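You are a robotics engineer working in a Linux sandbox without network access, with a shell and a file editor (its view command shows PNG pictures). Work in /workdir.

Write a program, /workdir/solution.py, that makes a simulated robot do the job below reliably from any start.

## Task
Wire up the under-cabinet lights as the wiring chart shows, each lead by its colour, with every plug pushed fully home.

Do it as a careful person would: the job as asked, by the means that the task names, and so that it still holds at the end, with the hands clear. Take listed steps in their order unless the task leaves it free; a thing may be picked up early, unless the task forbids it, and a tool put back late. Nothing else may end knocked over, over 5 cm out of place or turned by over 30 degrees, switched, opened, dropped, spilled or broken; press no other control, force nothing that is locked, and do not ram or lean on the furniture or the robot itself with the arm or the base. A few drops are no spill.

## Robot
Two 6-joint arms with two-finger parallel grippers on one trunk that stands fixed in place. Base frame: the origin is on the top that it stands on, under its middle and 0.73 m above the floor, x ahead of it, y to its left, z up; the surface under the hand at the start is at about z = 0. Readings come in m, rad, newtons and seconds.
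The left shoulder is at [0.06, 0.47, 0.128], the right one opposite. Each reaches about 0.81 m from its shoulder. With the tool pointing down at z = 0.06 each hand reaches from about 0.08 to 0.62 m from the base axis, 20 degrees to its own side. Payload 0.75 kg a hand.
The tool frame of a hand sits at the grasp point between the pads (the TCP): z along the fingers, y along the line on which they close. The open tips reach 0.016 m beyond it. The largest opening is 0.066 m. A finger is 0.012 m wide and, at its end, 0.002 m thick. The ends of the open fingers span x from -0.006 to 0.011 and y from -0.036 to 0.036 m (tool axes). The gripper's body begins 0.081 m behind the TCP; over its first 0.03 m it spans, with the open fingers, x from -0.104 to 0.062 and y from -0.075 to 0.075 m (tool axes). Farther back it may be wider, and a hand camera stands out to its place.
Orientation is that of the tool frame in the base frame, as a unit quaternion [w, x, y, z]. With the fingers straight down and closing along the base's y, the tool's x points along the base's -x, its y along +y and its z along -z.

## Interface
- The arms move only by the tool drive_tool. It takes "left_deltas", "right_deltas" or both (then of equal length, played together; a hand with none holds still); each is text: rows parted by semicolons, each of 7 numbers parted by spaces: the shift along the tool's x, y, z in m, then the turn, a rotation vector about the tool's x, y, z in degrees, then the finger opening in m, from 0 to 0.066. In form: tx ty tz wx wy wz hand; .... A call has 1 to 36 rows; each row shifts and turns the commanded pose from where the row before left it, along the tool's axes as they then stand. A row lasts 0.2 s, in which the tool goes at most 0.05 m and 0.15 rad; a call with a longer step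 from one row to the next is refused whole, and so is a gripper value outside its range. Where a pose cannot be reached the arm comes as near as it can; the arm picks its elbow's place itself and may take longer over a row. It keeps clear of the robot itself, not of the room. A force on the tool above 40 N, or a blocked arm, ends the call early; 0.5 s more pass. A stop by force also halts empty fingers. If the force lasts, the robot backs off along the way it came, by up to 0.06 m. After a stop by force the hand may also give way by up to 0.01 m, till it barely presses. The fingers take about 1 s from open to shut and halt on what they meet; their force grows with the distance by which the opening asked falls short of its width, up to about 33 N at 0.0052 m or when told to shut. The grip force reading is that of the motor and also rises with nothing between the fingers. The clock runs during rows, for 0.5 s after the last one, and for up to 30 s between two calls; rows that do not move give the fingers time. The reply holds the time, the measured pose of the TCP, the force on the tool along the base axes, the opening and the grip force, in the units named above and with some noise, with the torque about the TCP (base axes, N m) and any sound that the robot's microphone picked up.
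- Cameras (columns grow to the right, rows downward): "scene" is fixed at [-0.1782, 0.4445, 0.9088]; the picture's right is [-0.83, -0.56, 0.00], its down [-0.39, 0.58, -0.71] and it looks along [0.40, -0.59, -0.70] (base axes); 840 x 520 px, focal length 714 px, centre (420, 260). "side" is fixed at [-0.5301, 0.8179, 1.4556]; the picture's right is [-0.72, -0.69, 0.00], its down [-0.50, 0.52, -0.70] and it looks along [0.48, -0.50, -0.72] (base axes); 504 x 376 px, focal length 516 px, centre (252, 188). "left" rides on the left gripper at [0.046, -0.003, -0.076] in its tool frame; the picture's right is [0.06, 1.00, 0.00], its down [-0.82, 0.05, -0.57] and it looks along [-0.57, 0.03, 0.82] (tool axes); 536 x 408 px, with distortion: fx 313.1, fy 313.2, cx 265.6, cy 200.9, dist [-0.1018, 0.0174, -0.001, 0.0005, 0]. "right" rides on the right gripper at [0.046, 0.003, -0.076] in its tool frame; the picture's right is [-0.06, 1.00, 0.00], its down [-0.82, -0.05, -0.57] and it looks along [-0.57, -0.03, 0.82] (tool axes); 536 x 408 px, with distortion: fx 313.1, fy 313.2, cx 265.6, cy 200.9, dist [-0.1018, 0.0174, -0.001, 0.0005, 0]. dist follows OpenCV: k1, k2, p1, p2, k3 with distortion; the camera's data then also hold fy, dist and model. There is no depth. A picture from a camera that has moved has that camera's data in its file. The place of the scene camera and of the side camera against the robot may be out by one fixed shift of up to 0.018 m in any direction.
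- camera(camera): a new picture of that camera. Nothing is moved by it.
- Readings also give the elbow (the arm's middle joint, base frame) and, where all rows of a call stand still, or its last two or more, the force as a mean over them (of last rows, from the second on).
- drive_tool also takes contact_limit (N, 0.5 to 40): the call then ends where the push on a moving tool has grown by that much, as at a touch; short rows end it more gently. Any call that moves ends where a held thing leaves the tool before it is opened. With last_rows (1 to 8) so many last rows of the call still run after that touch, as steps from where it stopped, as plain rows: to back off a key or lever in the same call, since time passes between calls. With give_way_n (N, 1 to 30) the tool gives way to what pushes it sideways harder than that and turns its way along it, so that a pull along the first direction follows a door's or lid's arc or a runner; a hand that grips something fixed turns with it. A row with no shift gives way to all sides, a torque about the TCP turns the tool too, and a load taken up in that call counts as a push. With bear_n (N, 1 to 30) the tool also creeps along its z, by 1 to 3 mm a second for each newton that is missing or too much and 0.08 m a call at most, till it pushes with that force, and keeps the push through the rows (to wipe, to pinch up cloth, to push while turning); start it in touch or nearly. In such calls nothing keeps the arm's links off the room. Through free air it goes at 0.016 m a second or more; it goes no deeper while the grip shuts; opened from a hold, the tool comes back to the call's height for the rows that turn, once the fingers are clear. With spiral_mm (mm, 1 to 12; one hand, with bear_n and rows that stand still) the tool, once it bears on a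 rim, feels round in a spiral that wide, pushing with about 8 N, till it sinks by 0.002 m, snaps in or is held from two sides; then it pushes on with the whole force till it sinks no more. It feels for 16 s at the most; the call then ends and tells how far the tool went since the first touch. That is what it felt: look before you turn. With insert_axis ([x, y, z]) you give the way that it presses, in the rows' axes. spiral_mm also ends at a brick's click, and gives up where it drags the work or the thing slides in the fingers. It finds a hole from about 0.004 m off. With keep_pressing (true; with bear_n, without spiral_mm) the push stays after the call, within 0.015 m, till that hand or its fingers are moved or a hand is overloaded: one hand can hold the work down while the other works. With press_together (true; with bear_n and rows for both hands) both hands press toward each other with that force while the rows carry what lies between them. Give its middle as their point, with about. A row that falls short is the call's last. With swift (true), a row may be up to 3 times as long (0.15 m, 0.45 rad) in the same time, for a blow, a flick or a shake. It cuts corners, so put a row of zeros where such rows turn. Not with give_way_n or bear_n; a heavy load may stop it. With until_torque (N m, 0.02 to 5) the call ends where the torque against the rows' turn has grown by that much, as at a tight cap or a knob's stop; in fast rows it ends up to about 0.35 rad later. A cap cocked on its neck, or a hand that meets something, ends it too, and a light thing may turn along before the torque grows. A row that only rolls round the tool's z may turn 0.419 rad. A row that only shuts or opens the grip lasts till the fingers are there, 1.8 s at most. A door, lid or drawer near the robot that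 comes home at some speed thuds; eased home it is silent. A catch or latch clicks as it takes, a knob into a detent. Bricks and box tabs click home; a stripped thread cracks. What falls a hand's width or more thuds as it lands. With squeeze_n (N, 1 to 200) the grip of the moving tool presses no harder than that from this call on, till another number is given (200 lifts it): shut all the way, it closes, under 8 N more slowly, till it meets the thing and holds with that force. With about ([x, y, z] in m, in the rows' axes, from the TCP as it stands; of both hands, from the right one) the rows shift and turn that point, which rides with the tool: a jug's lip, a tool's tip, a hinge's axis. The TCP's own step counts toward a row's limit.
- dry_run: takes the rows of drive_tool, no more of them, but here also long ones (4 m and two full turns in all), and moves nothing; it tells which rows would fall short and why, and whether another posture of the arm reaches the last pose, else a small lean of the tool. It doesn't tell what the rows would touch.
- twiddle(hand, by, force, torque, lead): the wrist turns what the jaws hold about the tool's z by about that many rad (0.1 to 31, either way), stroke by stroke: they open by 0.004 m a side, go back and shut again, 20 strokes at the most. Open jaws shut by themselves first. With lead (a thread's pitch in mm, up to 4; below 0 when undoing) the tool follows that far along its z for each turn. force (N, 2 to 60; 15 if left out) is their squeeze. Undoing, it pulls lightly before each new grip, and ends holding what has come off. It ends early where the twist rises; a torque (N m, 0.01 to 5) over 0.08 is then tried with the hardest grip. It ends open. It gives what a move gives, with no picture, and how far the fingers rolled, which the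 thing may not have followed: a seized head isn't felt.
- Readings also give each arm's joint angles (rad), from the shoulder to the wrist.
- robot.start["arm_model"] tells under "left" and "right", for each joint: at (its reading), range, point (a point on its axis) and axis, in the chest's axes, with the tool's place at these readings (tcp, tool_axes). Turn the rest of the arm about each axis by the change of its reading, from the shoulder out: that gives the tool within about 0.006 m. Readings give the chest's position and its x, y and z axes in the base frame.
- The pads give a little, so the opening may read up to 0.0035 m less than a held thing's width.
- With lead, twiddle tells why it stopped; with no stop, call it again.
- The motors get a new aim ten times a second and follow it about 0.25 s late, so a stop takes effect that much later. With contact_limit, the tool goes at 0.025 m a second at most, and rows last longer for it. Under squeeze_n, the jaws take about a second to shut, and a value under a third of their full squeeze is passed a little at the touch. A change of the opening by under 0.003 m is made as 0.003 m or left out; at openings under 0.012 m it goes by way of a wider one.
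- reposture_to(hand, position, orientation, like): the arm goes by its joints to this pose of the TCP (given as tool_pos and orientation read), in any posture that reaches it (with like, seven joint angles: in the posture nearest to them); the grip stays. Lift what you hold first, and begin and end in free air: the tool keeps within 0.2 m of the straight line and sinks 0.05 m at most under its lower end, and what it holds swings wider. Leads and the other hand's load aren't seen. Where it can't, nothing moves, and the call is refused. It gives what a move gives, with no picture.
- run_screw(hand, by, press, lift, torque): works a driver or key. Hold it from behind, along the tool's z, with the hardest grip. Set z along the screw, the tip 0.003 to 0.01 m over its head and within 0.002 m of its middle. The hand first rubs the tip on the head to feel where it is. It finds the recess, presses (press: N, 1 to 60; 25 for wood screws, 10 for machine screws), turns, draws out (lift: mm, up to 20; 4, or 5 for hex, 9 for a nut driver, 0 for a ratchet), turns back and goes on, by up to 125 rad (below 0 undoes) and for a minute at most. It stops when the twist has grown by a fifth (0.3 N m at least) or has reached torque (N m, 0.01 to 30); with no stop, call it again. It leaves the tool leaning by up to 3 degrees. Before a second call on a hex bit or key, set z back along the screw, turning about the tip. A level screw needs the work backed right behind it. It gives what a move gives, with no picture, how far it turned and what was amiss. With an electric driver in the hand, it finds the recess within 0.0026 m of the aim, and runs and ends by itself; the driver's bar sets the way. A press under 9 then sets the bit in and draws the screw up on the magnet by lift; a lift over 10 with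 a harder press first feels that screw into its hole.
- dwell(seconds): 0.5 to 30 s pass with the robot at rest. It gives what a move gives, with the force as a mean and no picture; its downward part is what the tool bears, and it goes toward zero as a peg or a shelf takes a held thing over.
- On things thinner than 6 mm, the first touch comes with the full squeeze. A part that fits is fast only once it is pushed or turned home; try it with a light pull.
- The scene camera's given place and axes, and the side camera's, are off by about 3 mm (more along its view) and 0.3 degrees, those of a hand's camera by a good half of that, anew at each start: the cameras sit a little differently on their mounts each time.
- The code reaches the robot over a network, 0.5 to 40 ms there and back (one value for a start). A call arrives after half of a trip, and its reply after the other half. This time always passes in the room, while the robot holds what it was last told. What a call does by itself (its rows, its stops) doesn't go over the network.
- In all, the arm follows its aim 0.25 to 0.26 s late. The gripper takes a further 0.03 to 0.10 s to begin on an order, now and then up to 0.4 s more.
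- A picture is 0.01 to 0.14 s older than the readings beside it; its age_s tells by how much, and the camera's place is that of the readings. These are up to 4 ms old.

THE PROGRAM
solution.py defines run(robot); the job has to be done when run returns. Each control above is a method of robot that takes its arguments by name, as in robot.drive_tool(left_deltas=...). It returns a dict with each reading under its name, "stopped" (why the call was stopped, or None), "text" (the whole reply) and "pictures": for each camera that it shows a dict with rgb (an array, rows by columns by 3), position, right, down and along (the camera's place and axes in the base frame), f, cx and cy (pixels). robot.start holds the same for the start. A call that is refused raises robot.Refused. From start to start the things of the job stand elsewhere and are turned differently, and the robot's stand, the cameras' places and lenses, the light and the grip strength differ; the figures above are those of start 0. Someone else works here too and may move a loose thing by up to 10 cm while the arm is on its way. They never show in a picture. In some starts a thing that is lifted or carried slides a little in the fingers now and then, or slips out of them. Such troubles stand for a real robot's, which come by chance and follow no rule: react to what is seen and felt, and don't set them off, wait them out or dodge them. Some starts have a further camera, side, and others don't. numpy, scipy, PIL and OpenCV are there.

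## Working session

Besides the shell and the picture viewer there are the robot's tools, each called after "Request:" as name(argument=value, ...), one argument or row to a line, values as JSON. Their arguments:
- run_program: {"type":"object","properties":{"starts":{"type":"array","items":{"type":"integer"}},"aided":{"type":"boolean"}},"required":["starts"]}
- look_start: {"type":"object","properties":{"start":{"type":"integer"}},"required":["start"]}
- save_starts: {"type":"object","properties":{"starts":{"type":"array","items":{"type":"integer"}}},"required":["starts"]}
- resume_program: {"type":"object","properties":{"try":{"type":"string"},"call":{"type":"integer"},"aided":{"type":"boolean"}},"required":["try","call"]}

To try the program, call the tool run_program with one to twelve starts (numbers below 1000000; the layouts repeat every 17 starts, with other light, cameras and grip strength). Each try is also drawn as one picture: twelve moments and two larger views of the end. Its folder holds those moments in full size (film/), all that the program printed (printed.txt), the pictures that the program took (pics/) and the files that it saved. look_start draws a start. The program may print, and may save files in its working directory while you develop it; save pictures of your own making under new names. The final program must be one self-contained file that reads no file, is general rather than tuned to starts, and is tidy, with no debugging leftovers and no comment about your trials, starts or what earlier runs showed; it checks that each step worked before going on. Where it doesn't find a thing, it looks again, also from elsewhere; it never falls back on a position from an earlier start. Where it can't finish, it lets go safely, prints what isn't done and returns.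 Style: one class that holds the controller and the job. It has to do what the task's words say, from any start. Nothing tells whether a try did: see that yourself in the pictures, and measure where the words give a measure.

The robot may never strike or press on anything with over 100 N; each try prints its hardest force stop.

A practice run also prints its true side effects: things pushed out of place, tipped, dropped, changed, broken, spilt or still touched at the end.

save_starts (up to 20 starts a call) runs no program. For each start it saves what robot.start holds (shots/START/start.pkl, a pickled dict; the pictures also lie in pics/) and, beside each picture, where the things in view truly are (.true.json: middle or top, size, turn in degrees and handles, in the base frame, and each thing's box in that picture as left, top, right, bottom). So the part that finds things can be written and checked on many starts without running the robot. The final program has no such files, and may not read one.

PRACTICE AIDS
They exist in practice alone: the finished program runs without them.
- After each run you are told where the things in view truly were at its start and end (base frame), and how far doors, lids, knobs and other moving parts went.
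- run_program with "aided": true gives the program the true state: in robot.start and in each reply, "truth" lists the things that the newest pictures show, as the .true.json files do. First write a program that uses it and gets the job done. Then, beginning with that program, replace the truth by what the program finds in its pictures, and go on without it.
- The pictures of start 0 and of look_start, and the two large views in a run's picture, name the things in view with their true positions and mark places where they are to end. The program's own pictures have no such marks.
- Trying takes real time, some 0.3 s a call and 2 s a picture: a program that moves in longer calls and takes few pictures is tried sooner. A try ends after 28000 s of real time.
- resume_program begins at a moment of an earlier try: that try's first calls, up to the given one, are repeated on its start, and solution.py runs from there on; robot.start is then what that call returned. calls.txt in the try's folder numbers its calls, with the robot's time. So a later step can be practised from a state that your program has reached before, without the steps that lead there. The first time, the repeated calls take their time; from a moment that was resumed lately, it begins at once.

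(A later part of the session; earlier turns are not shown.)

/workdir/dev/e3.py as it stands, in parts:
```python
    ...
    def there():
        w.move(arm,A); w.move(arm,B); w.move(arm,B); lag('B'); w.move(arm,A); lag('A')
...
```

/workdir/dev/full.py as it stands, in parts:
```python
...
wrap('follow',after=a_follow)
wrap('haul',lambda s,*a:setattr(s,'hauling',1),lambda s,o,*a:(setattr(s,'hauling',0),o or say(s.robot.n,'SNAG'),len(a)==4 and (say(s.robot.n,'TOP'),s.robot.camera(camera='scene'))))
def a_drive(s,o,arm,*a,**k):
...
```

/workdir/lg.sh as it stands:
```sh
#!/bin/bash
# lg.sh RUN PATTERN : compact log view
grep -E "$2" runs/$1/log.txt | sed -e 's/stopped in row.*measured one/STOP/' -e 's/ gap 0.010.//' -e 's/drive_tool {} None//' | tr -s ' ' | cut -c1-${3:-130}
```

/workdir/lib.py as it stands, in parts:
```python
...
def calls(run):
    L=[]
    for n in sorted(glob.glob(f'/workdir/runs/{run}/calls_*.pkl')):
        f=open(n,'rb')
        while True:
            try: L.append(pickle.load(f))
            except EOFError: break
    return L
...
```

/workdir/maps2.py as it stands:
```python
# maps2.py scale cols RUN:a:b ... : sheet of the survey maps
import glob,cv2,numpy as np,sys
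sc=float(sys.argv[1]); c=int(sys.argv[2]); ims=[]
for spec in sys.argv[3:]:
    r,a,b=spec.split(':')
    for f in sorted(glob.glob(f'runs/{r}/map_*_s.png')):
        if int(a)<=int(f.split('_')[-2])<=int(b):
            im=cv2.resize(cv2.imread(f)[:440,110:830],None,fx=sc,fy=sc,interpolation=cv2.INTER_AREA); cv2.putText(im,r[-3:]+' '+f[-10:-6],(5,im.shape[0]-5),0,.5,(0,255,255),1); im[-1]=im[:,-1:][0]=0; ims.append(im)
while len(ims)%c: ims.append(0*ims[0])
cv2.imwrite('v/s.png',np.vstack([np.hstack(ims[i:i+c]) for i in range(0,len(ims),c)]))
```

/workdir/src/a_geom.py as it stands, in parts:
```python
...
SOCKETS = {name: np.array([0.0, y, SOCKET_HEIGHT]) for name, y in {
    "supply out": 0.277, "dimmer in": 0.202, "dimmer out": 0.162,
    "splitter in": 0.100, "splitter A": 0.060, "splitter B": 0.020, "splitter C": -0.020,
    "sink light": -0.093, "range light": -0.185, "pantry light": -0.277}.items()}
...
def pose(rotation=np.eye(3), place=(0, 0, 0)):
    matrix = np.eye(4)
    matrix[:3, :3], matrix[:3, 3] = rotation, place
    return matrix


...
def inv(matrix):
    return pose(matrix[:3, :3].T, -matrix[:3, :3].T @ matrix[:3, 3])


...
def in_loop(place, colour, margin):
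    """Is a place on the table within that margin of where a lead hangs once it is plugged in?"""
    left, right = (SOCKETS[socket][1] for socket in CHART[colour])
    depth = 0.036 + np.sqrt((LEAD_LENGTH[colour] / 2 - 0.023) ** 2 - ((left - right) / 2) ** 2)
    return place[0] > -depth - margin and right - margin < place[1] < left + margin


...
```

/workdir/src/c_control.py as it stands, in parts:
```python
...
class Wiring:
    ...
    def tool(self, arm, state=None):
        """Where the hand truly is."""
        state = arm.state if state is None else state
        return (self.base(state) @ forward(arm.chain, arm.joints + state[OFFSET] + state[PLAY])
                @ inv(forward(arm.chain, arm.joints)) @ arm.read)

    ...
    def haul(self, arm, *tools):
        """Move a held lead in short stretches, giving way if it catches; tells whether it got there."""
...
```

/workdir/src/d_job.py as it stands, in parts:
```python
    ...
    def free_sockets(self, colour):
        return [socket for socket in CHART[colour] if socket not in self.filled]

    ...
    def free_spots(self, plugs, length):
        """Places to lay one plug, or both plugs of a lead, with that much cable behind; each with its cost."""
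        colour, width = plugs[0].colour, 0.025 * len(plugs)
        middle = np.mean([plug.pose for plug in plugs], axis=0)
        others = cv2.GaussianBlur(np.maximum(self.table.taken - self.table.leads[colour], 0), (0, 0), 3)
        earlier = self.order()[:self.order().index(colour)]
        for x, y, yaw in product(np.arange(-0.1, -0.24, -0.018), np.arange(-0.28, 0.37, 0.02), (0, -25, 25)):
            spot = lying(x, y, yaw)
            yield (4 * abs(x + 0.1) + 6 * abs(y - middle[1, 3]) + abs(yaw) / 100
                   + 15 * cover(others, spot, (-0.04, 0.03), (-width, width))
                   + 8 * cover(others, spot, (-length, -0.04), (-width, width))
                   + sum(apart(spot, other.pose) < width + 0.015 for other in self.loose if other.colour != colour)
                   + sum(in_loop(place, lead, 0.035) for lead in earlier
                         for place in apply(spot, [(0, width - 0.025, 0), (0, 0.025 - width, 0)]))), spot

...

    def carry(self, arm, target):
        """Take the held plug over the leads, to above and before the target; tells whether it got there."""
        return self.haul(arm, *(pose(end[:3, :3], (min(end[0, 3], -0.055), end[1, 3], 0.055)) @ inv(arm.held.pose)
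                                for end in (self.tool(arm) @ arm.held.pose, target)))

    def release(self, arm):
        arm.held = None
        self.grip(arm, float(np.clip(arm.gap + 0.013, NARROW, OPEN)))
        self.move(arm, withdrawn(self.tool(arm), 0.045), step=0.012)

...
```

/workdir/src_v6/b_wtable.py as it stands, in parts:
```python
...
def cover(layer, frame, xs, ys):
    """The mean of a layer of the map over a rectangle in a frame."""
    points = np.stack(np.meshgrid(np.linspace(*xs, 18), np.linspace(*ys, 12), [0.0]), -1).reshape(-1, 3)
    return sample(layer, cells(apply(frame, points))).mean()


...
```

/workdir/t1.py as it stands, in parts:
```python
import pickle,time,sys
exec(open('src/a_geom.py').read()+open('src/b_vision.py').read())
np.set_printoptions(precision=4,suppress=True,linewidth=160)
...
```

View /workdir/v/m.png

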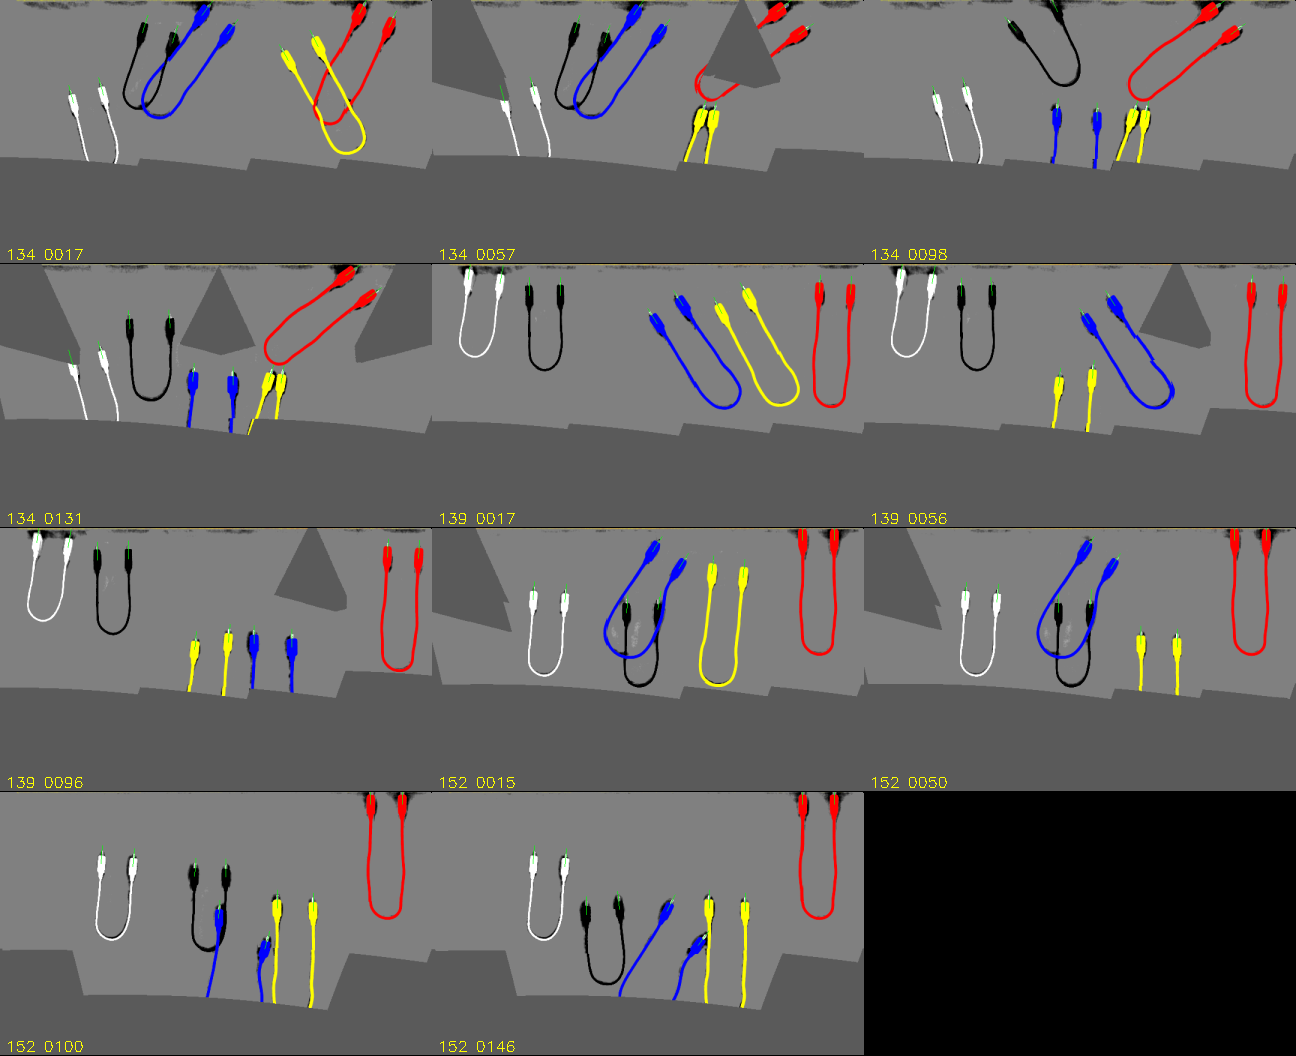

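View /workdir/v/s.png

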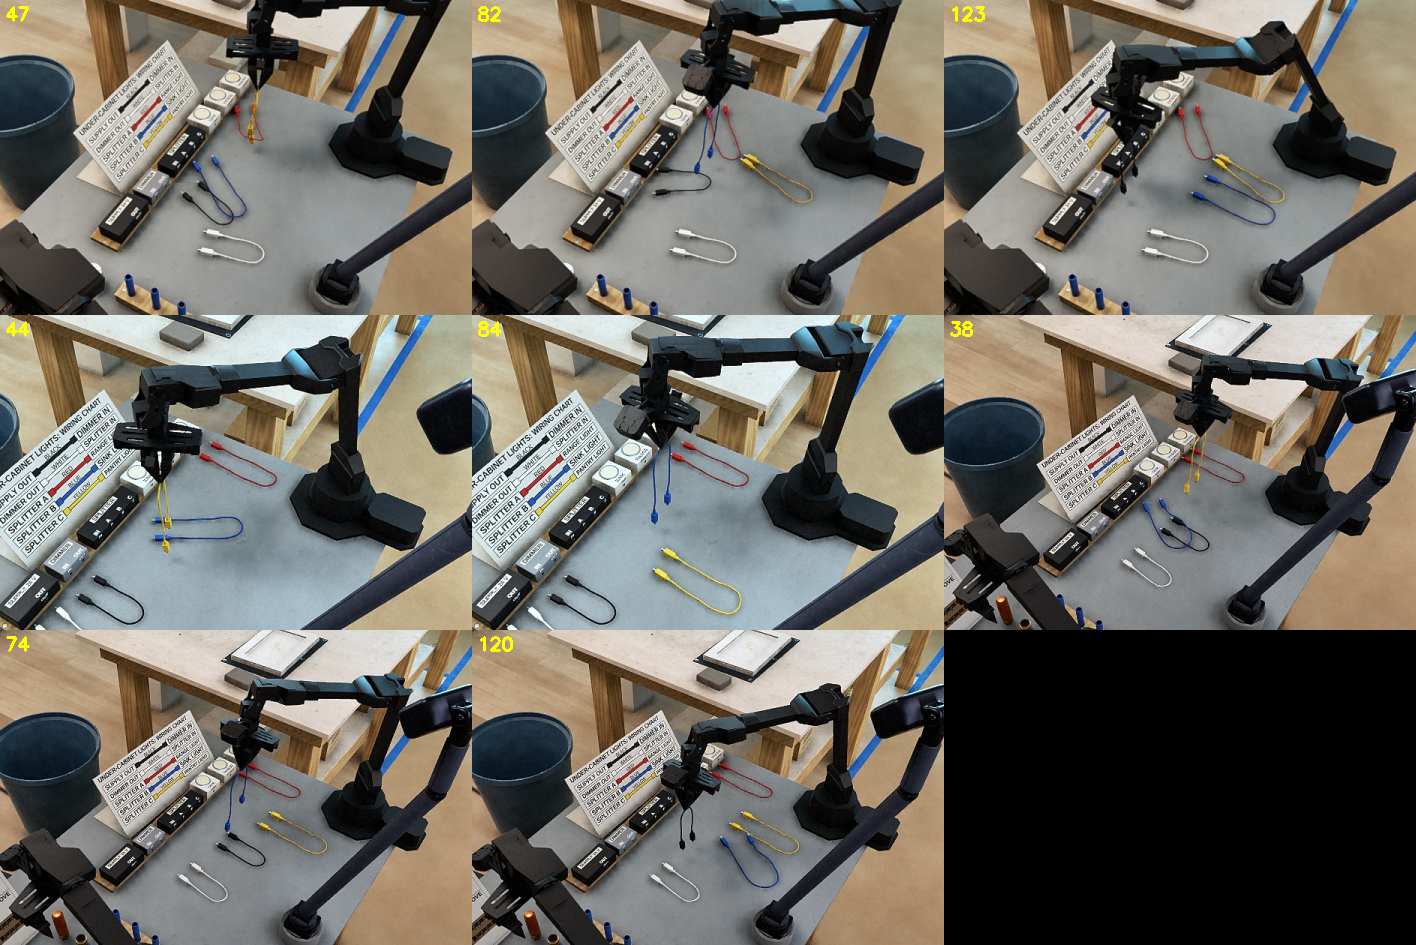

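```bash
cd /workdir && cat > ed.py <<'EOF'
def sub(path, old, new):
    s=open(path).read(); assert s.count(old)==1,(path,old,s.count(old)); open(path,'w').write(s.replace(old,new))
def between(path,a,b,new):
    s=open(path).read(); i=s.index(a); j=s.index(b,i) if b else len(s); open(path,'w').write(s[:i]+new+s[j:])
A,B,T,C,D='src/a_geom.py','src/b_vision.py','src/b_wtable.py','src/c_control.py','src/d_job.py'
EOF
python3 - <<'EOF'
from ed import *
sub(D,'''        middle = np.mean([plug.pose for plug in plugs], axis=0)
        others = cv2.GaussianBlur''','''        near = [plug.pose[1, 3] for plug in plugs], [SOCKETS[socket][1] for socket in self.free_sockets(colour)]
        others = cv2.GaussianBlur''')
sub(D,'''            yield (4 * abs(x + 0.1) + 6 * abs(y - middle[1, 3]) + abs(yaw) / 100
                   + 15 * cover(others, spot, (-0.04, 0.03), (-width, width))
                   + 8 * cover(others, spot, (-length, -0.04), (-width, width))
''','''            yield (4 * abs(x + 0.1) + 3 * sum(abs(y - np.mean(ys)) for ys in near) + abs(yaw) / 100
                   + 25 * cover(others, spot, (-0.04, 0.03), (-width, width))
                   + 15 * cover(others, spot, (-length, -0.04), (-width, width))
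''')
sub(D,'''                   + sum(in_loop(place, lead, 0.035) for lead in earlier
''','''                   + sum(2 * in_loop(place, lead, 0.035) for lead in earlier
''')
between(D,'    def carry(self','    def release(self','''    def carry(self, arm, target):
        """Take the held plug forward and then along the rail, to above the target; tells whether it got there."""
        start = self.tool(arm) @ arm.held.pose
        corner = pose(target[:3, :3], (max(start[0, 3], target[0, 3]), start[1, 3], 0))
        return self.haul(arm, *(pose(each[:3, :3], (min(each[0, 3], -0.055), each[1, 3], 0.055)) @ inv(arm.held.pose)
                                for each in (start, corner, target)))

''')
EOF
sed -i 's/len(a)==4 and (say/len(a)==4 and not a[0].held and (say/' dev/full.py; python3 t48.py 015_start134 015_start139 015_start142 015_start148 015_start152 | cut -c1-120; python3 build.py dev/full.py
```

```text
015_start134 yellow right 0.7 [-0.2346 -0.2138  0.016 ] [-0.3834 -0.0434  0.016 ] [([-0.09, -0.12, 0.25], 0), ([-0.13, -
015_start139 yellow right 0.5 [-0.2295 -0.2077  0.0177] [-0.395   0.0207  0.0177] [([-0.07, -0.12, 0.24], 15), ([-0.15, 
015_start142 yellow right 0.0 [-0.3178 -0.0894  0.016 ] [-0.377  -0.0363  0.016 ] [([-0.14, -0.07, 0.24], 0), ([-0.13, -
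015_start148 yellow right 0.0 [-0.2546 -0.1492  0.016 ] [-0.445   0.0437  0.016 ] [([-0.08, -0.15, 0.28], 0), ([-0.17, 0
015_start152 yellow right 0.2 [-0.261  -0.0766  0.016 ] [-0.385  -0.0963  0.016 ] [([-0.08, -0.1, 0.25], 0), ([-0.13, -0
```

Request:
run_program(
  starts=[202,219,236,156,159,165,169,154,155,160,162,253],
  aided=true,
)

```text
start 202: the program ran to its end; ended at 1056 s after 788 calls; force stops 0; side effects: none; picture: runs/017_start202/film.png
truly, at the start (base frame, m): black lead middle [0.318, -0.082, 0.003]; black plug middle [0.399, -0.08, 0.006], turned -108.0 degrees; black plug middle [0.384, -0.13, 0.006], turned -107.0 degrees; white lead middle [0.214, -0.01, 0.003]; white plug middle [0.281, 0.035, 0.006], turned -75.0 degrees; white plug middle [0.294, -0.015, 0.006], turned -75.0 degrees; red lead middle [0.321, -0.416, 0.003]; red plug middle [0.429, -0.441, 0.006], turned -119.0 degrees; red plug middle [0.408, -0.491, 0.006], turned -115.0 degrees; blue lead middle [0.325, -0.135, 0.003]; blue plug middle [0.428, -0.179, 0.006], turned -127.0 degrees; blue plug middle [0.397, -0.221, 0.006], turned -127.0 degrees; yellow lead middle [0.268, -0.399, 0.005]; yellow plug middle [0.353, -0.323, 0.006], turned -60.0 degrees; yellow plug middle [0.376, -0.373, 0.006], turned -63.0 degrees; hot water header middle [0.409, 0.527, 0.026], turned -90.0 degrees
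truly, at the end (base frame, m): black lead middle [0.366, 0.008, 0.017]; black plug middle [0.441, 0.045, 0.026], turned -90.0 degrees; black plug middle [0.441, -0.03, 0.026], turned -90.0 degrees; white lead middle [0.367, -0.099, 0.014]; white plug middle [0.441, -0.07, 0.026], turned -90.0 degrees; white plug middle [0.441, -0.132, 0.026], turned -90.0 degrees; red lead middle [0.353, -0.293, 0.011]; red plug middle [0.441, -0.172, 0.026], turned -89.0 degrees; red plug middle [0.441, -0.417, 0.026], turned -91.0 degrees; blue lead middle [0.334, -0.266, 0.012]; blue plug middle [0.441, -0.212, 0.026], turned -90.0 degrees; blue plug middle [0.441, -0.325, 0.026], turned -90.0 degrees; yellow lead middle [0.356, -0.38, 0.012]; yellow plug middle [0.441, -0.252, 0.026], turned -89.0 degrees; yellow plug middle [0.441, -0.509, 0.026], turned -90.0 degrees; blue handled valve middle [0.389, 0.298, 0.03], turned -86.0 degrees

start 219: the program ran to its end; ended at 959 s after 724 calls; force stops 0; side effects: none; picture: runs/017_start219/film.png
truly, at the start (base frame, m): black lead middle [0.318, -0.082, 0.003]; black plug middle [0.399, -0.08, 0.006], turned -108.0 degrees; black plug middle [0.384, -0.13, 0.006], turned -107.0 degrees; white lead middle [0.214, -0.01, 0.003]; white plug middle [0.281, 0.035, 0.006], turned -75.0 degrees; white plug middle [0.294, -0.015, 0.006], turned -75.0 degrees; red lead middle [0.321, -0.416, 0.003]; red plug middle [0.429, -0.441, 0.006], turned -119.0 degrees; red plug middle [0.408, -0.491, 0.006], turned -115.0 degrees; blue lead middle [0.325, -0.135, 0.003]; blue plug middle [0.428, -0.179, 0.006], turned -127.0 degrees; blue plug middle [0.397, -0.221, 0.006], turned -127.0 degrees; yellow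 lead middle [0.268, -0.399, 0.005]; yellow plug middle [0.353, -0.323, 0.006], turned -60.0 degrees; yellow plug middle [0.376, -0.373, 0.006], turned -63.0 degrees; hot water header middle [0.409, 0.527, 0.026], turned -90.0 degrees
truly, at the end (base frame, m): black lead middle [0.366, 0.009, 0.015]; black plug middle [0.441, 0.045, 0.026], turned -90.0 degrees; black plug middle [0.441, -0.03, 0.026], turned -90.0 degrees; white lead middle [0.366, -0.102, 0.015]; white plug middle [0.441, -0.07, 0.026], turned -90.0 degrees; white plug middle [0.441, -0.132, 0.026], turned -90.0 degrees; red lead middle [0.352, -0.292, 0.01]; red plug middle [0.441, -0.172, 0.026], turned -90.0 degrees; red plug middle [0.441, -0.417, 0.026], turned -90.0 degrees; blue lead middle [0.334, -0.27, 0.012]; blue plug middle [0.441, -0.212, 0.026], turned -90.0 degrees; blue plug middle [0.441, -0.325, 0.026], turned -90.0 degrees; yellow lead middle [0.357, -0.381, 0.012]; yellow plug middle [0.441, -0.252, 0.026], turned -90.0 degrees; yellow plug middle [0.441, -0.509, 0.026], turned -90.0 degrees; blue handled valve middle [0.314, 0.3, 0.03], turned -102.0 degrees

start 236: the program ran to its end; ended at 1023 s after 755 calls; force stops 1, the hardest at 41 N; side effects: none; picture: runs/017_start236/film.png
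truly, at the start (base frame, m): black lead middle [0.318, -0.082, 0.003]; black plug middle [0.399, -0.08, 0.006], turned -108.0 degrees; black plug middle [0.384, -0.13, 0.006], turned -107.0 degrees; white lead middle [0.214, -0.01, 0.003]; white plug middle [0.281, 0.035, 0.006], turned -75.0 degrees; white plug middle [0.294, -0.015, 0.006], turned -75.0 degrees; red lead middle [0.321, -0.416, 0.003]; red plug middle [0.429, -0.441, 0.006], turned -119.0 degrees; red plug middle [0.408, -0.491, 0.006], turned -115.0 degrees; blue lead middle [0.325, -0.135, 0.003]; blue plug middle [0.428, -0.179, 0.006], turned -127.0 degrees; blue plug middle [0.397, -0.221, 0.006], turned -127.0 degrees; yellow lead middle [0.268, -0.399, 0.005]; yellow plug middle [0.353, -0.323, 0.006], turned -60.0 degrees; yellow plug middle [0.376, -0.373, 0.006], turned -63.0 degrees; hot water header middle [0.409, 0.527, 0.026], turned -90.0 degrees
truly, at the end (base frame, m): black lead middle [0.366, 0.008, 0.016]; black plug middle [0.441, 0.045, 0.026], turned -90.0 degrees; black plug middle [0.441, -0.03, 0.026], turned -90.0 degrees; white lead middle [0.366, -0.103, 0.016]; white plug middle [0.441, -0.07, 0.026], turned -90.0 degrees; white plug middle [0.441, -0.132, 0.026], turned -90.0 degrees; red lead middle [0.353, -0.294, 0.011]; red plug middle [0.441, -0.172, 0.026], turned -90.0 degrees; red plug middle [0.441, -0.417, 0.026], turned -90.0 degrees; blue lead middle [0.334, -0.27, 0.012]; blue plug middle [0.441, -0.212, 0.026], turned -90.0 degrees; blue plug middle [0.441, -0.325, 0.026], turned -90.0 degrees; yellow lead middle [0.356, -0.38, 0.012]; yellow plug middle [0.441, -0.252, 0.026], turned -89.0 degrees; yellow plug middle [0.441, -0.509, 0.026],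 turned -91.0 degrees; blue handled valve middle [0.314, 0.3, 0.03], turned -102.0 degrees
Trouble: the fingers hold more than the white plug

start 156: the program ran to its end; ended at 959 s after 708 calls; force stops 0; side effects: none; picture: runs/017_start156/film.png
truly, at the start (base frame, m): black lead middle [0.325, 0.019, 0.003]; black plug middle [0.401, 0.045, 0.006], turned -89.0 degrees; black plug middle [0.402, -0.007, 0.006], turned -89.0 degrees; white lead middle [0.347, 0.133, 0.003]; white plug middle [0.426, 0.146, 0.006], turned -99.0 degrees; white plug middle [0.418, 0.094, 0.006], turned -99.0 degrees; red lead middle [0.295, -0.458, 0.002]; red plug middle [0.405, -0.438, 0.006], turned -93.0 degrees; red plug middle [0.403, -0.49, 0.006], turned -93.0 degrees; blue lead middle [0.279, -0.25, 0.002]; blue plug middle [0.355, -0.167, 0.006], turned -56.0 degrees; blue plug middle [0.384, -0.21, 0.006], turned -56.0 degrees; yellow lead middle [0.287, -0.351, 0.002]; yellow plug middle [0.371, -0.276, 0.006], turned -61.0 degrees; yellow plug middle [0.396, -0.321, 0.006], turned -61.0 degrees; blue tube middle [0.3, 0.262, 0.051], turned -90.0 degrees
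truly, at the end (base frame, m): black lead middle [0.366, 0.059, 0.016]; black plug middle [0.441, 0.095, 0.026], turned -90.0 degrees; black plug middle [0.441, 0.02, 0.026], turned -90.0 degrees; white lead middle [0.366, -0.051, 0.014]; white plug middle [0.441, -0.02, 0.026], turned -90.0 degrees; white plug middle [0.441, -0.082, 0.026], turned -90.0 degrees; red lead middle [0.352, -0.244, 0.011]; red plug middle [0.441, -0.122, 0.026], turned -90.0 degrees; red plug middle [0.441, -0.367, 0.026], turned -90.0 degrees; blue lead middle [0.334, -0.22, 0.012]; blue plug middle [0.441, -0.162, 0.026], turned -90.0 degrees; blue plug middle [0.441, -0.275, 0.026], turned -90.0 degrees; yellow lead middle [0.356, -0.331, 0.012]; yellow plug middle [0.441, -0.202, 0.026], turned -90.0 degrees; yellow plug middle [0.441, -0.459, 0.026], turned -91.0 degrees; blue handled valve middle [0.314, 0.35, 0.03], turned -102.0 degrees

start 159: the program ran to its end; ended at 1018 s after 748 calls; force stops 0; side effects: none; picture: runs/017_start159/film.png
truly, at the start (base frame, m): black lead middle [0.312, -0.049, 0.003]; black plug middle [0.392, -0.035, 0.006], turned -98.0 degrees; black plug middle [0.384, -0.086, 0.006], turned -98.0 degrees; white lead middle [0.299, 0.047, 0.003]; white plug middle [0.364, 0.095, 0.006], turned -73.0 degrees; white plug middle [0.38, 0.045, 0.006], turned -73.0 degrees; red lead middle [0.218, -0.34, 0.003]; red plug middle [0.328, -0.37, 0.006], turned -117.0 degrees; red plug middle [0.3, -0.415, 0.006], turned -117.0 degrees; blue lead middle [0.273, -0.12, 0.002]; blue plug middle [0.384, -0.136, 0.006], turned -112.0 degrees; blue plug middle [0.365, -0.185, 0.006], turned -112.0 degrees; yellow lead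 middle [0.21, -0.263, 0.003]; yellow plug middle [0.317, -0.225, 0.006], turned -82.0 degrees; yellow plug middle [0.321, -0.276, 0.006], turned -84.0 degrees; blue tube middle [0.3, 0.262, 0.051], turned -90.0 degrees
truly, at the end (base frame, m): black lead middle [0.366, 0.058, 0.016]; black plug middle [0.441, 0.095, 0.026], turned -89.0 degrees; black plug middle [0.441, 0.02, 0.026], turned -90.0 degrees; white lead middle [0.366, -0.052, 0.016]; white plug middle [0.441, -0.02, 0.026], turned -90.0 degrees; white plug middle [0.441, -0.082, 0.026], turned -90.0 degrees; red lead middle [0.352, -0.244, 0.011]; red plug middle [0.441, -0.122, 0.026], turned -89.0 degrees; red plug middle [0.441, -0.367, 0.026], turned -90.0 degrees; blue lead middle [0.335, -0.225, 0.012]; blue plug middle [0.441, -0.162, 0.026], turned -90.0 degrees; blue plug middle [0.441, -0.275, 0.026], turned -90.0 degrees; yellow lead middle [0.355, -0.33, 0.013]; yellow plug middle [0.441, -0.202, 0.026], turned -89.0 degrees; yellow plug middle [0.441, -0.459, 0.026], turned -90.0 degrees; blue handled valve middle [0.314, 0.35, 0.03], turned -102.0 degrees
Trouble: the fingers hold more than the white plug

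start 165: the program ran to its end; ended at 860 s after 653 calls; force stops 0; side effects: none; picture: runs/017_start165/film.png
truly, at the start (base frame, m): black lead middle [0.313, -0.069, 0.003]; black plug middle [0.369, -0.01, 0.006], turned -62.0 degrees; black plug middle [0.393, -0.056, 0.006], turned -61.0 degrees; white lead middle [0.28, 0.062, 0.003]; white plug middle [0.354, 0.095, 0.006], turned -85.0 degrees; white plug middle [0.359, 0.043, 0.006], turned -85.0 degrees; red lead middle [0.296, -0.423, 0.002]; red plug middle [0.409, -0.449, 0.006], turned -117.0 degrees; red plug middle [0.38, -0.493, 0.006], turned -111.0 degrees; blue lead middle [0.278, -0.254, 0.002]; blue plug middle [0.353, -0.17, 0.006], turned -55.0 degrees; blue plug middle [0.383, -0.213, 0.006], turned -55.0 degrees; yellow lead middle [0.263, -0.397, 0.003]; yellow plug middle [0.367, -0.353, 0.006], turned -81.0 degrees; yellow plug middle [0.376, -0.406, 0.006], turned -81.0 degrees; hot water header middle [0.409, 0.527, 0.026], turned -90.0 degrees
truly, at the end (base frame, m): black lead middle [0.373, -0.015, 0.018]; black plug middle [0.441, 0.044, 0.026], turned -89.0 degrees; black plug middle [0.441, -0.03, 0.026], turned -90.0 degrees; white lead middle [0.367, -0.092, 0.015]; white plug middle [0.441, -0.07, 0.026], turned -90.0 degrees; white plug middle [0.441, -0.132, 0.026], turned -90.0 degrees; red lead middle [0.352, -0.294, 0.011]; red plug middle [0.441, -0.172, 0.026], turned -89.0 degrees; red plug middle [0.441, -0.417, 0.026], turned -91.0 degrees; blue lead middle [0.334, -0.267, 0.012]; blue plug middle [0.441, -0.212, 0.026], turned -90.0 degrees; blue plug middle [0.441, -0.325, 0.026], turned -90.0 degrees; yellow lead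 middle [0.355, -0.381, 0.012]; yellow plug middle [0.441, -0.252, 0.026], turned -90.0 degrees; yellow plug middle [0.441, -0.509, 0.026], turned -91.0 degrees; blue handled valve middle [0.314, 0.3, 0.03], turned -102.0 degrees

start 169: the program ran to its end; ended at 1137 s after 826 calls; force stops 0; side effects: none; picture: runs/017_start169/film.png
truly, at the start (base frame, m): black lead middle [0.236, -0.141, 0.003]; black plug middle [0.313, -0.117, 0.006], turned -91.0 degrees; black plug middle [0.312, -0.169, 0.006], turned -91.0 degrees; white lead middle [0.254, 0.018, 0.003]; white plug middle [0.333, 0.038, 0.006], turned -94.0 degrees; white plug middle [0.329, -0.014, 0.006], turned -94.0 degrees; red lead middle [0.322, -0.436, 0.002]; red plug middle [0.432, -0.411, 0.006], turned -90.0 degrees; red plug middle [0.432, -0.463, 0.006], turned -90.0 degrees; blue lead middle [0.306, -0.132, 0.006]; blue plug middle [0.415, -0.16, 0.006], turned -123.0 degrees; blue plug middle [0.386, -0.204, 0.006], turned -123.0 degrees; yellow lead middle [0.266, -0.273, 0.002]; yellow plug middle [0.377, -0.26, 0.006], turned -96.0 degrees; yellow plug middle [0.371, -0.311, 0.006], turned -96.0 degrees; copper hammer arrester middle [0.465, 0.349, 0.05], turned -90.0 degrees
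truly, at the end (base frame, m): black lead middle [0.366, 0.057, 0.017]; black plug middle [0.441, 0.095, 0.026], turned -90.0 degrees; black plug middle [0.441, 0.02, 0.026], turned -90.0 degrees; white lead middle [0.365, -0.05, 0.017]; white plug middle [0.441, -0.02, 0.026], turned -90.0 degrees; white plug middle [0.441, -0.082, 0.026], turned -90.0 degrees; red lead middle [0.352, -0.244, 0.011]; red plug middle [0.441, -0.122, 0.026], turned -90.0 degrees; red plug middle [0.441, -0.367, 0.026], turned -90.0 degrees; blue lead middle [0.35, -0.222, 0.015]; blue plug middle [0.441, -0.275, 0.026], turned -90.0 degrees; blue plug middle [0.441, -0.162, 0.026], turned -90.0 degrees; yellow lead middle [0.356, -0.33, 0.012]; yellow plug middle [0.441, -0.202, 0.026], turned -89.0 degrees; yellow plug middle [0.441, -0.459, 0.026], turned -90.0 degrees; blue handled valve middle [0.314, 0.35, 0.03], turned -102.0 degrees

start 154: the program ran to its end; ended at 897 s after 680 calls; force stops 0; side effects: none; picture: runs/017_start154/film.png
truly, at the start (base frame, m): black lead middle [0.25, -0.155, 0.003]; black plug middle [0.298, -0.09, 0.006], turned -55.0 degrees; black plug middle [0.328, -0.133, 0.006], turned -55.0 degrees; white lead middle [0.301, 0.067, 0.003]; white plug middle [0.381, 0.06, 0.006], turned -114.0 degrees; white plug middle [0.36, 0.012, 0.006], turned -114.0 degrees; red lead middle [0.286, -0.456, 0.002]; red plug middle [0.389, -0.412, 0.006], turned -80.0 degrees; red plug middle [0.398, -0.463, 0.006], turned -80.0 degrees; blue lead middle [0.309, -0.111, 0.005]; blue plug middle [0.418, -0.083, 0.006], turned -93.0 degrees; blue plug middle [0.415, -0.135, 0.006], turned -93.0 degrees; yellow lead middle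 [0.215, -0.306, 0.002]; yellow plug middle [0.326, -0.325, 0.006], turned -113.0 degrees; yellow plug middle [0.305, -0.373, 0.006], turned -113.0 degrees; hot water header middle [0.409, 0.527, 0.026], turned -90.0 degrees
truly, at the end (base frame, m): black lead middle [0.367, 0.007, 0.013]; black plug middle [0.441, 0.045, 0.026], turned -90.0 degrees; black plug middle [0.441, -0.03, 0.026], turned -90.0 degrees; white lead middle [0.366, -0.103, 0.014]; white plug middle [0.441, -0.07, 0.026], turned -90.0 degrees; white plug middle [0.441, -0.132, 0.026], turned -90.0 degrees; red lead middle [0.352, -0.294, 0.011]; red plug middle [0.441, -0.172, 0.026], turned -89.0 degrees; red plug middle [0.441, -0.417, 0.026], turned -90.0 degrees; blue lead middle [0.335, -0.272, 0.013]; blue plug middle [0.441, -0.212, 0.026], turned -90.0 degrees; blue plug middle [0.441, -0.325, 0.026], turned -90.0 degrees; yellow lead middle [0.356, -0.38, 0.013]; yellow plug middle [0.441, -0.252, 0.026], turned -90.0 degrees; yellow plug middle [0.441, -0.509, 0.026], turned -90.0 degrees; blue handled valve middle [0.314, 0.3, 0.03], turned -102.0 degrees

start 155: the program ran to its end; ended at 765 s after 594 calls; force stops 0; side effects: none; picture: runs/017_start155/film.png
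truly, at the start (base frame, m): black lead middle [0.307, -0.127, 0.003]; black plug middle [0.381, -0.095, 0.006], turned -85.0 degrees; black plug middle [0.385, -0.147, 0.006], turned -85.0 degrees; white lead middle [0.19, 0.023, 0.003]; white plug middle [0.271, 0.032, 0.006], turned -102.0 degrees; white plug middle [0.26, -0.019, 0.006], turned -102.0 degrees; red lead middle [0.271, -0.542, 0.002]; red plug middle [0.367, -0.482, 0.006], turned -72.0 degrees; red plug middle [0.384, -0.531, 0.006], turned -72.0 degrees; blue lead middle [0.257, -0.19, 0.002]; blue plug middle [0.365, -0.221, 0.006], turned -120.0 degrees; blue plug middle [0.339, -0.266, 0.006], turned -120.0 degrees; yellow lead middle [0.317, -0.249, 0.003]; yellow plug middle [0.43, -0.25, 0.006], turned -104.0 degrees; yellow plug middle [0.417, -0.3, 0.006], turned -104.0 degrees; hot water header middle [0.409, 0.527, 0.026], turned -90.0 degrees
truly, at the end (base frame, m): black lead middle [0.366, 0.005, 0.019]; black plug middle [0.441, 0.045, 0.026], turned -89.0 degrees; black plug middle [0.441, -0.03, 0.026], turned -90.0 degrees; white lead middle [0.366, -0.102, 0.015]; white plug middle [0.441, -0.07, 0.026], turned -90.0 degrees; white plug middle [0.441, -0.132, 0.026], turned -90.0 degrees; red lead middle [0.352, -0.294, 0.011]; red plug middle [0.441, -0.172, 0.026], turned -89.0 degrees; red plug middle [0.441, -0.417, 0.026], turned -90.0 degrees; blue lead middle [0.335, -0.275, 0.012]; blue plug middle [0.441, -0.212, 0.026], turned -90.0 degrees; blue plug middle [0.441, -0.325, 0.026], turned -90.0 degrees; yellow lead middle [0.355, -0.38, 0.013]; yellow plug middle [0.441, -0.252, 0.026], turned -89.0 degrees; yellow plug middle [0.441, -0.509, 0.026], turned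 -90.0 degrees; blue handled valve middle [0.314, 0.3, 0.03], turned -102.0 degrees

start 160: the program ran to its end; ended at 971 s after 707 calls; force stops 0; side effects: none; picture: runs/017_start160/film.png
truly, at the start (base frame, m): black lead middle [0.244, -0.17, 0.003]; black plug middle [0.324, -0.155, 0.006], turned -98.0 degrees; black plug middle [0.316, -0.207, 0.006], turned -98.0 degrees; white lead middle [0.315, -0.066, 0.003]; white plug middle [0.387, -0.029, 0.006], turned -82.0 degrees; white plug middle [0.394, -0.081, 0.006], turned -82.0 degrees; red lead middle [0.296, -0.478, 0.002]; red plug middle [0.391, -0.417, 0.006], turned -71.0 degrees; red plug middle [0.408, -0.467, 0.006], turned -71.0 degrees; blue lead middle [0.318, -0.183, 0.004]; blue plug middle [0.416, -0.137, 0.006], turned -74.0 degrees; blue plug middle [0.43, -0.187, 0.006], turned -74.0 degrees; yellow lead middle [0.301, -0.321, 0.002]; yellow plug middle [0.413, -0.315, 0.006], turned -100.0 degrees; yellow plug middle [0.404, -0.366, 0.006], turned -100.0 degrees; hot water header middle [0.409, 0.527, 0.026], turned -90.0 degrees
truly, at the end (base frame, m): black lead middle [0.366, 0.008, 0.017]; black plug middle [0.441, 0.045, 0.026], turned -90.0 degrees; black plug middle [0.441, -0.03, 0.026], turned -90.0 degrees; white lead middle [0.365, -0.1, 0.018]; white plug middle [0.441, -0.07, 0.026], turned -90.0 degrees; white plug middle [0.441, -0.132, 0.026], turned -90.0 degrees; red lead middle [0.352, -0.294, 0.011]; red plug middle [0.441, -0.172, 0.026], turned -89.0 degrees; red plug middle [0.441, -0.417, 0.026], turned -91.0 degrees; blue lead middle [0.335, -0.263, 0.013]; blue plug middle [0.441, -0.212, 0.026], turned -90.0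 degrees; blue plug middle [0.441, -0.325, 0.026], turned -90.0 degrees; yellow lead middle [0.356, -0.38, 0.012]; yellow plug middle [0.441, -0.252, 0.026], turned -90.0 degrees; yellow plug middle [0.441, -0.509, 0.026], turned -90.0 degrees; blue handled valve middle [0.314, 0.3, 0.03], turned -102.0 degrees

start 162: the program ran to its end; ended at 1220 s after 892 calls; force stops 0; side effects: none; picture: runs/017_start162/film.png
truly, at the start (base frame, m): black lead middle [0.35, -0.084, 0.003]; black plug middle [0.426, -0.058, 0.006], turned -90.0 degrees; black plug middle [0.426, -0.11, 0.006], turned -90.0 degrees; white lead middle [0.281, 0.033, 0.003]; white plug middle [0.353, 0.071, 0.006], turned -81.0 degrees; white plug middle [0.361, 0.019, 0.006], turned -81.0 degrees; red lead middle [0.322, -0.391, 0.002]; red plug middle [0.428, -0.431, 0.006], turned -116.0 degrees; red plug middle [0.398, -0.471, 0.006], turned -126.0 degrees; blue lead middle [0.268, -0.235, 0.002]; blue plug middle [0.337, -0.146, 0.006], turned -51.0 degrees; blue plug middle [0.369, -0.186, 0.006], turned -51.0 degrees; yellow lead middle [0.283, -0.317, 0.003]; yellow plug middle [0.386, -0.282, 0.006], turned -81.0 degrees; yellow plug middle [0.396, -0.315, 0.006], turned -82.0 degrees; hot water header middle [0.409, 0.527, 0.026], turned -90.0 degrees
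truly, at the end (base frame, m): black lead middle [0.366, 0.007, 0.016]; black plug middle [0.441, 0.045, 0.026], turned -90.0 degrees; black plug middle [0.441, -0.03, 0.025], turned -90.0 degrees; white lead middle [0.366, -0.103, 0.014]; white plug middle [0.441, -0.07, 0.026], turned -90.0 degrees; white plug middle [0.441, -0.132, 0.026], turned -90.0 degrees; red lead middle [0.352, -0.294, 0.011]; red plug middle [0.441, -0.172, 0.026], turned -89.0 degrees; red plug middle [0.441, -0.417, 0.026], turned -91.0 degrees; blue lead middle [0.336, -0.265, 0.012]; blue plug middle [0.441, -0.212, 0.026], turned -90.0 degrees; blue plug middle [0.441, -0.325, 0.026], turned -90.0 degrees; yellow lead middle [0.355, -0.381, 0.012]; yellow plug middle [0.441, -0.252, 0.026], turned -89.0 degrees; yellow plug middle [0.441, -0.509, 0.026], turned -91.0 degrees; hot water header middle [0.409, 0.527, 0.026], turned -90.0 degrees
Trouble: the black plug cannot be reached
Trouble: the black plug cannot be reached
Trouble: the black plug is no longer where it was
Trouble: the black plug cannot be reached
Trouble: the hand cannot get there

start 253: the program ran to its end; ended at 893 s after 671 calls; force stops 0; side effects: none; picture: runs/017_start253/film.png
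truly, at the start (base frame, m): black lead middle [0.318, -0.082, 0.003]; black plug middle [0.399, -0.08, 0.006], turned -108.0 degrees; black plug middle [0.384, -0.13, 0.006], turned -107.0 degrees; white lead middle [0.214, -0.01, 0.003]; white plug middle [0.281, 0.035, 0.006], turned -75.0 degrees; white plug middle [0.294, -0.015, 0.006], turned -75.0 degrees; red lead middle [0.321, -0.416, 0.003]; red plug middle [0.429, -0.441, 0.006], turned -119.0 degrees; red plug middle [0.408, -0.491, 0.006], turned -115.0 degrees; blue lead middle [0.325, -0.135, 0.003]; blue plug middle [0.428, -0.179, 0.006], turned -127.0 degrees; blue plug middle [0.397, -0.221, 0.006], turned -127.0 degrees; yellow lead middle [0.268, -0.399, 0.005]; yellow plug middle [0.353, -0.323, 0.006], turned -60.0 degrees; yellow plug middle [0.376, -0.373, 0.006], turned -63.0 degrees; hot water header middle [0.409, 0.527, 0.026], turned -90.0 degrees
truly, at the end (base frame, m): black lead middle [0.366, 0.005, 0.016]; black plug middle [0.441, 0.045, 0.026], turned 136.0 degrees; black plug middle [0.441, -0.03, 0.026], turned -90.0 degrees; white lead middle [0.366, -0.1, 0.016]; white plug middle [0.441, -0.07, 0.026], turned -90.0 degrees; white plug middle [0.441, -0.132, 0.026], turned -90.0 degrees; red lead middle [0.365, -0.303, 0.015]; red plug middle [0.441, -0.172, 0.026], turned 91.0 degrees; red plug middle [0.441, -0.417, 0.026], turned -90.0 degrees; blue lead middle [0.335, -0.275, 0.014]; blue plug middle [0.441, -0.212, 0.026], turned -91.0 degrees; blue plug middle [0.441, -0.325, 0.026], turned -90.0 degrees; yellow lead middle [0.356, -0.376, 0.012]; yellow plug middle [0.441, -0.252, 0.026], turned -90.0 degrees; yellow plug middle [0.441, -0.509, 0.026],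 turned -90.0 degrees; blue handled valve middle [0.314, 0.3, 0.03], turned -102.0 degrees
```

```bash
cd /workdir; rm -rf src_v7; cp -r src src_v7; for r in 202 219 236 156 159 165 169 154 155 160 162 253; do echo "== $r $(grep -c DRAW runs/017_start$r/log.txt) shifts, $(grep -c PRESS runs/017_start$r/log.txt) presses"; ./lg.sh 017_start$r "TROUBLE|SNAG|HIDDEN|EMPTY|RESYNC" 130; done; python3 - <<'EOF'
from lib import *
L=calls('017_start202')
a=L[0][2]['pictures']['scene']['rgb'][:,:,::-1]; b=L[-1][2]['pictures']['scene']['rgb'][:,:,::-1]
cv2.imwrite('v/m.png',np.hstack([a,b]))
EOF
python3 maps2.py 0.45 4 017_start162:0:9999
```

```text
== 202 7 shifts, 0 presses
== 219 5 shifts, 0 presses
== 236 5 shifts, 0 presses
55 RESYNC
659 TROUBLE in pick the fingers hold more than the white plug
== 156 5 shifts, 0 presses
== 159 4 shifts, 0 presses
658 TROUBLE in pick the fingers hold more than the white plug
== 165 3 shifts, 0 presses
== 169 6 shifts, 0 presses
== 154 3 shifts, 0 presses
== 155 2 shifts, 0 presses
== 160 5 shifts, 0 presses
== 162 8 shifts, 0 presses
497 DRAW black (-34,174,-165) cable 111 ideal 60 TROUBLE impossible
497 TROUBLE in wire_one the black plug cannot be reached
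519 DRAW black (-34,174,-165) cable 111 ideal 60 TROUBLE impossible
519 TROUBLE in wire_one the black plug cannot be reached
539 TROUBLE in look_closely the black plug is no longer where it was
547 DRAW black (-34,175,-168) cable 111 ideal 60 TROUBLE impossible
547 TROUBLE in wire_one the black plug cannot be reached
618 TROUBLE in follow the hand cannot get there
648 RESYNC
== 253 6 shifts, 0 presses
94 DRAW black (-17,81,36) cable 23 ideal 129 TROUBLE impossible
133 DRAW black (-19,79,36) cable 23 ideal 129 TROUBLE impossible
```

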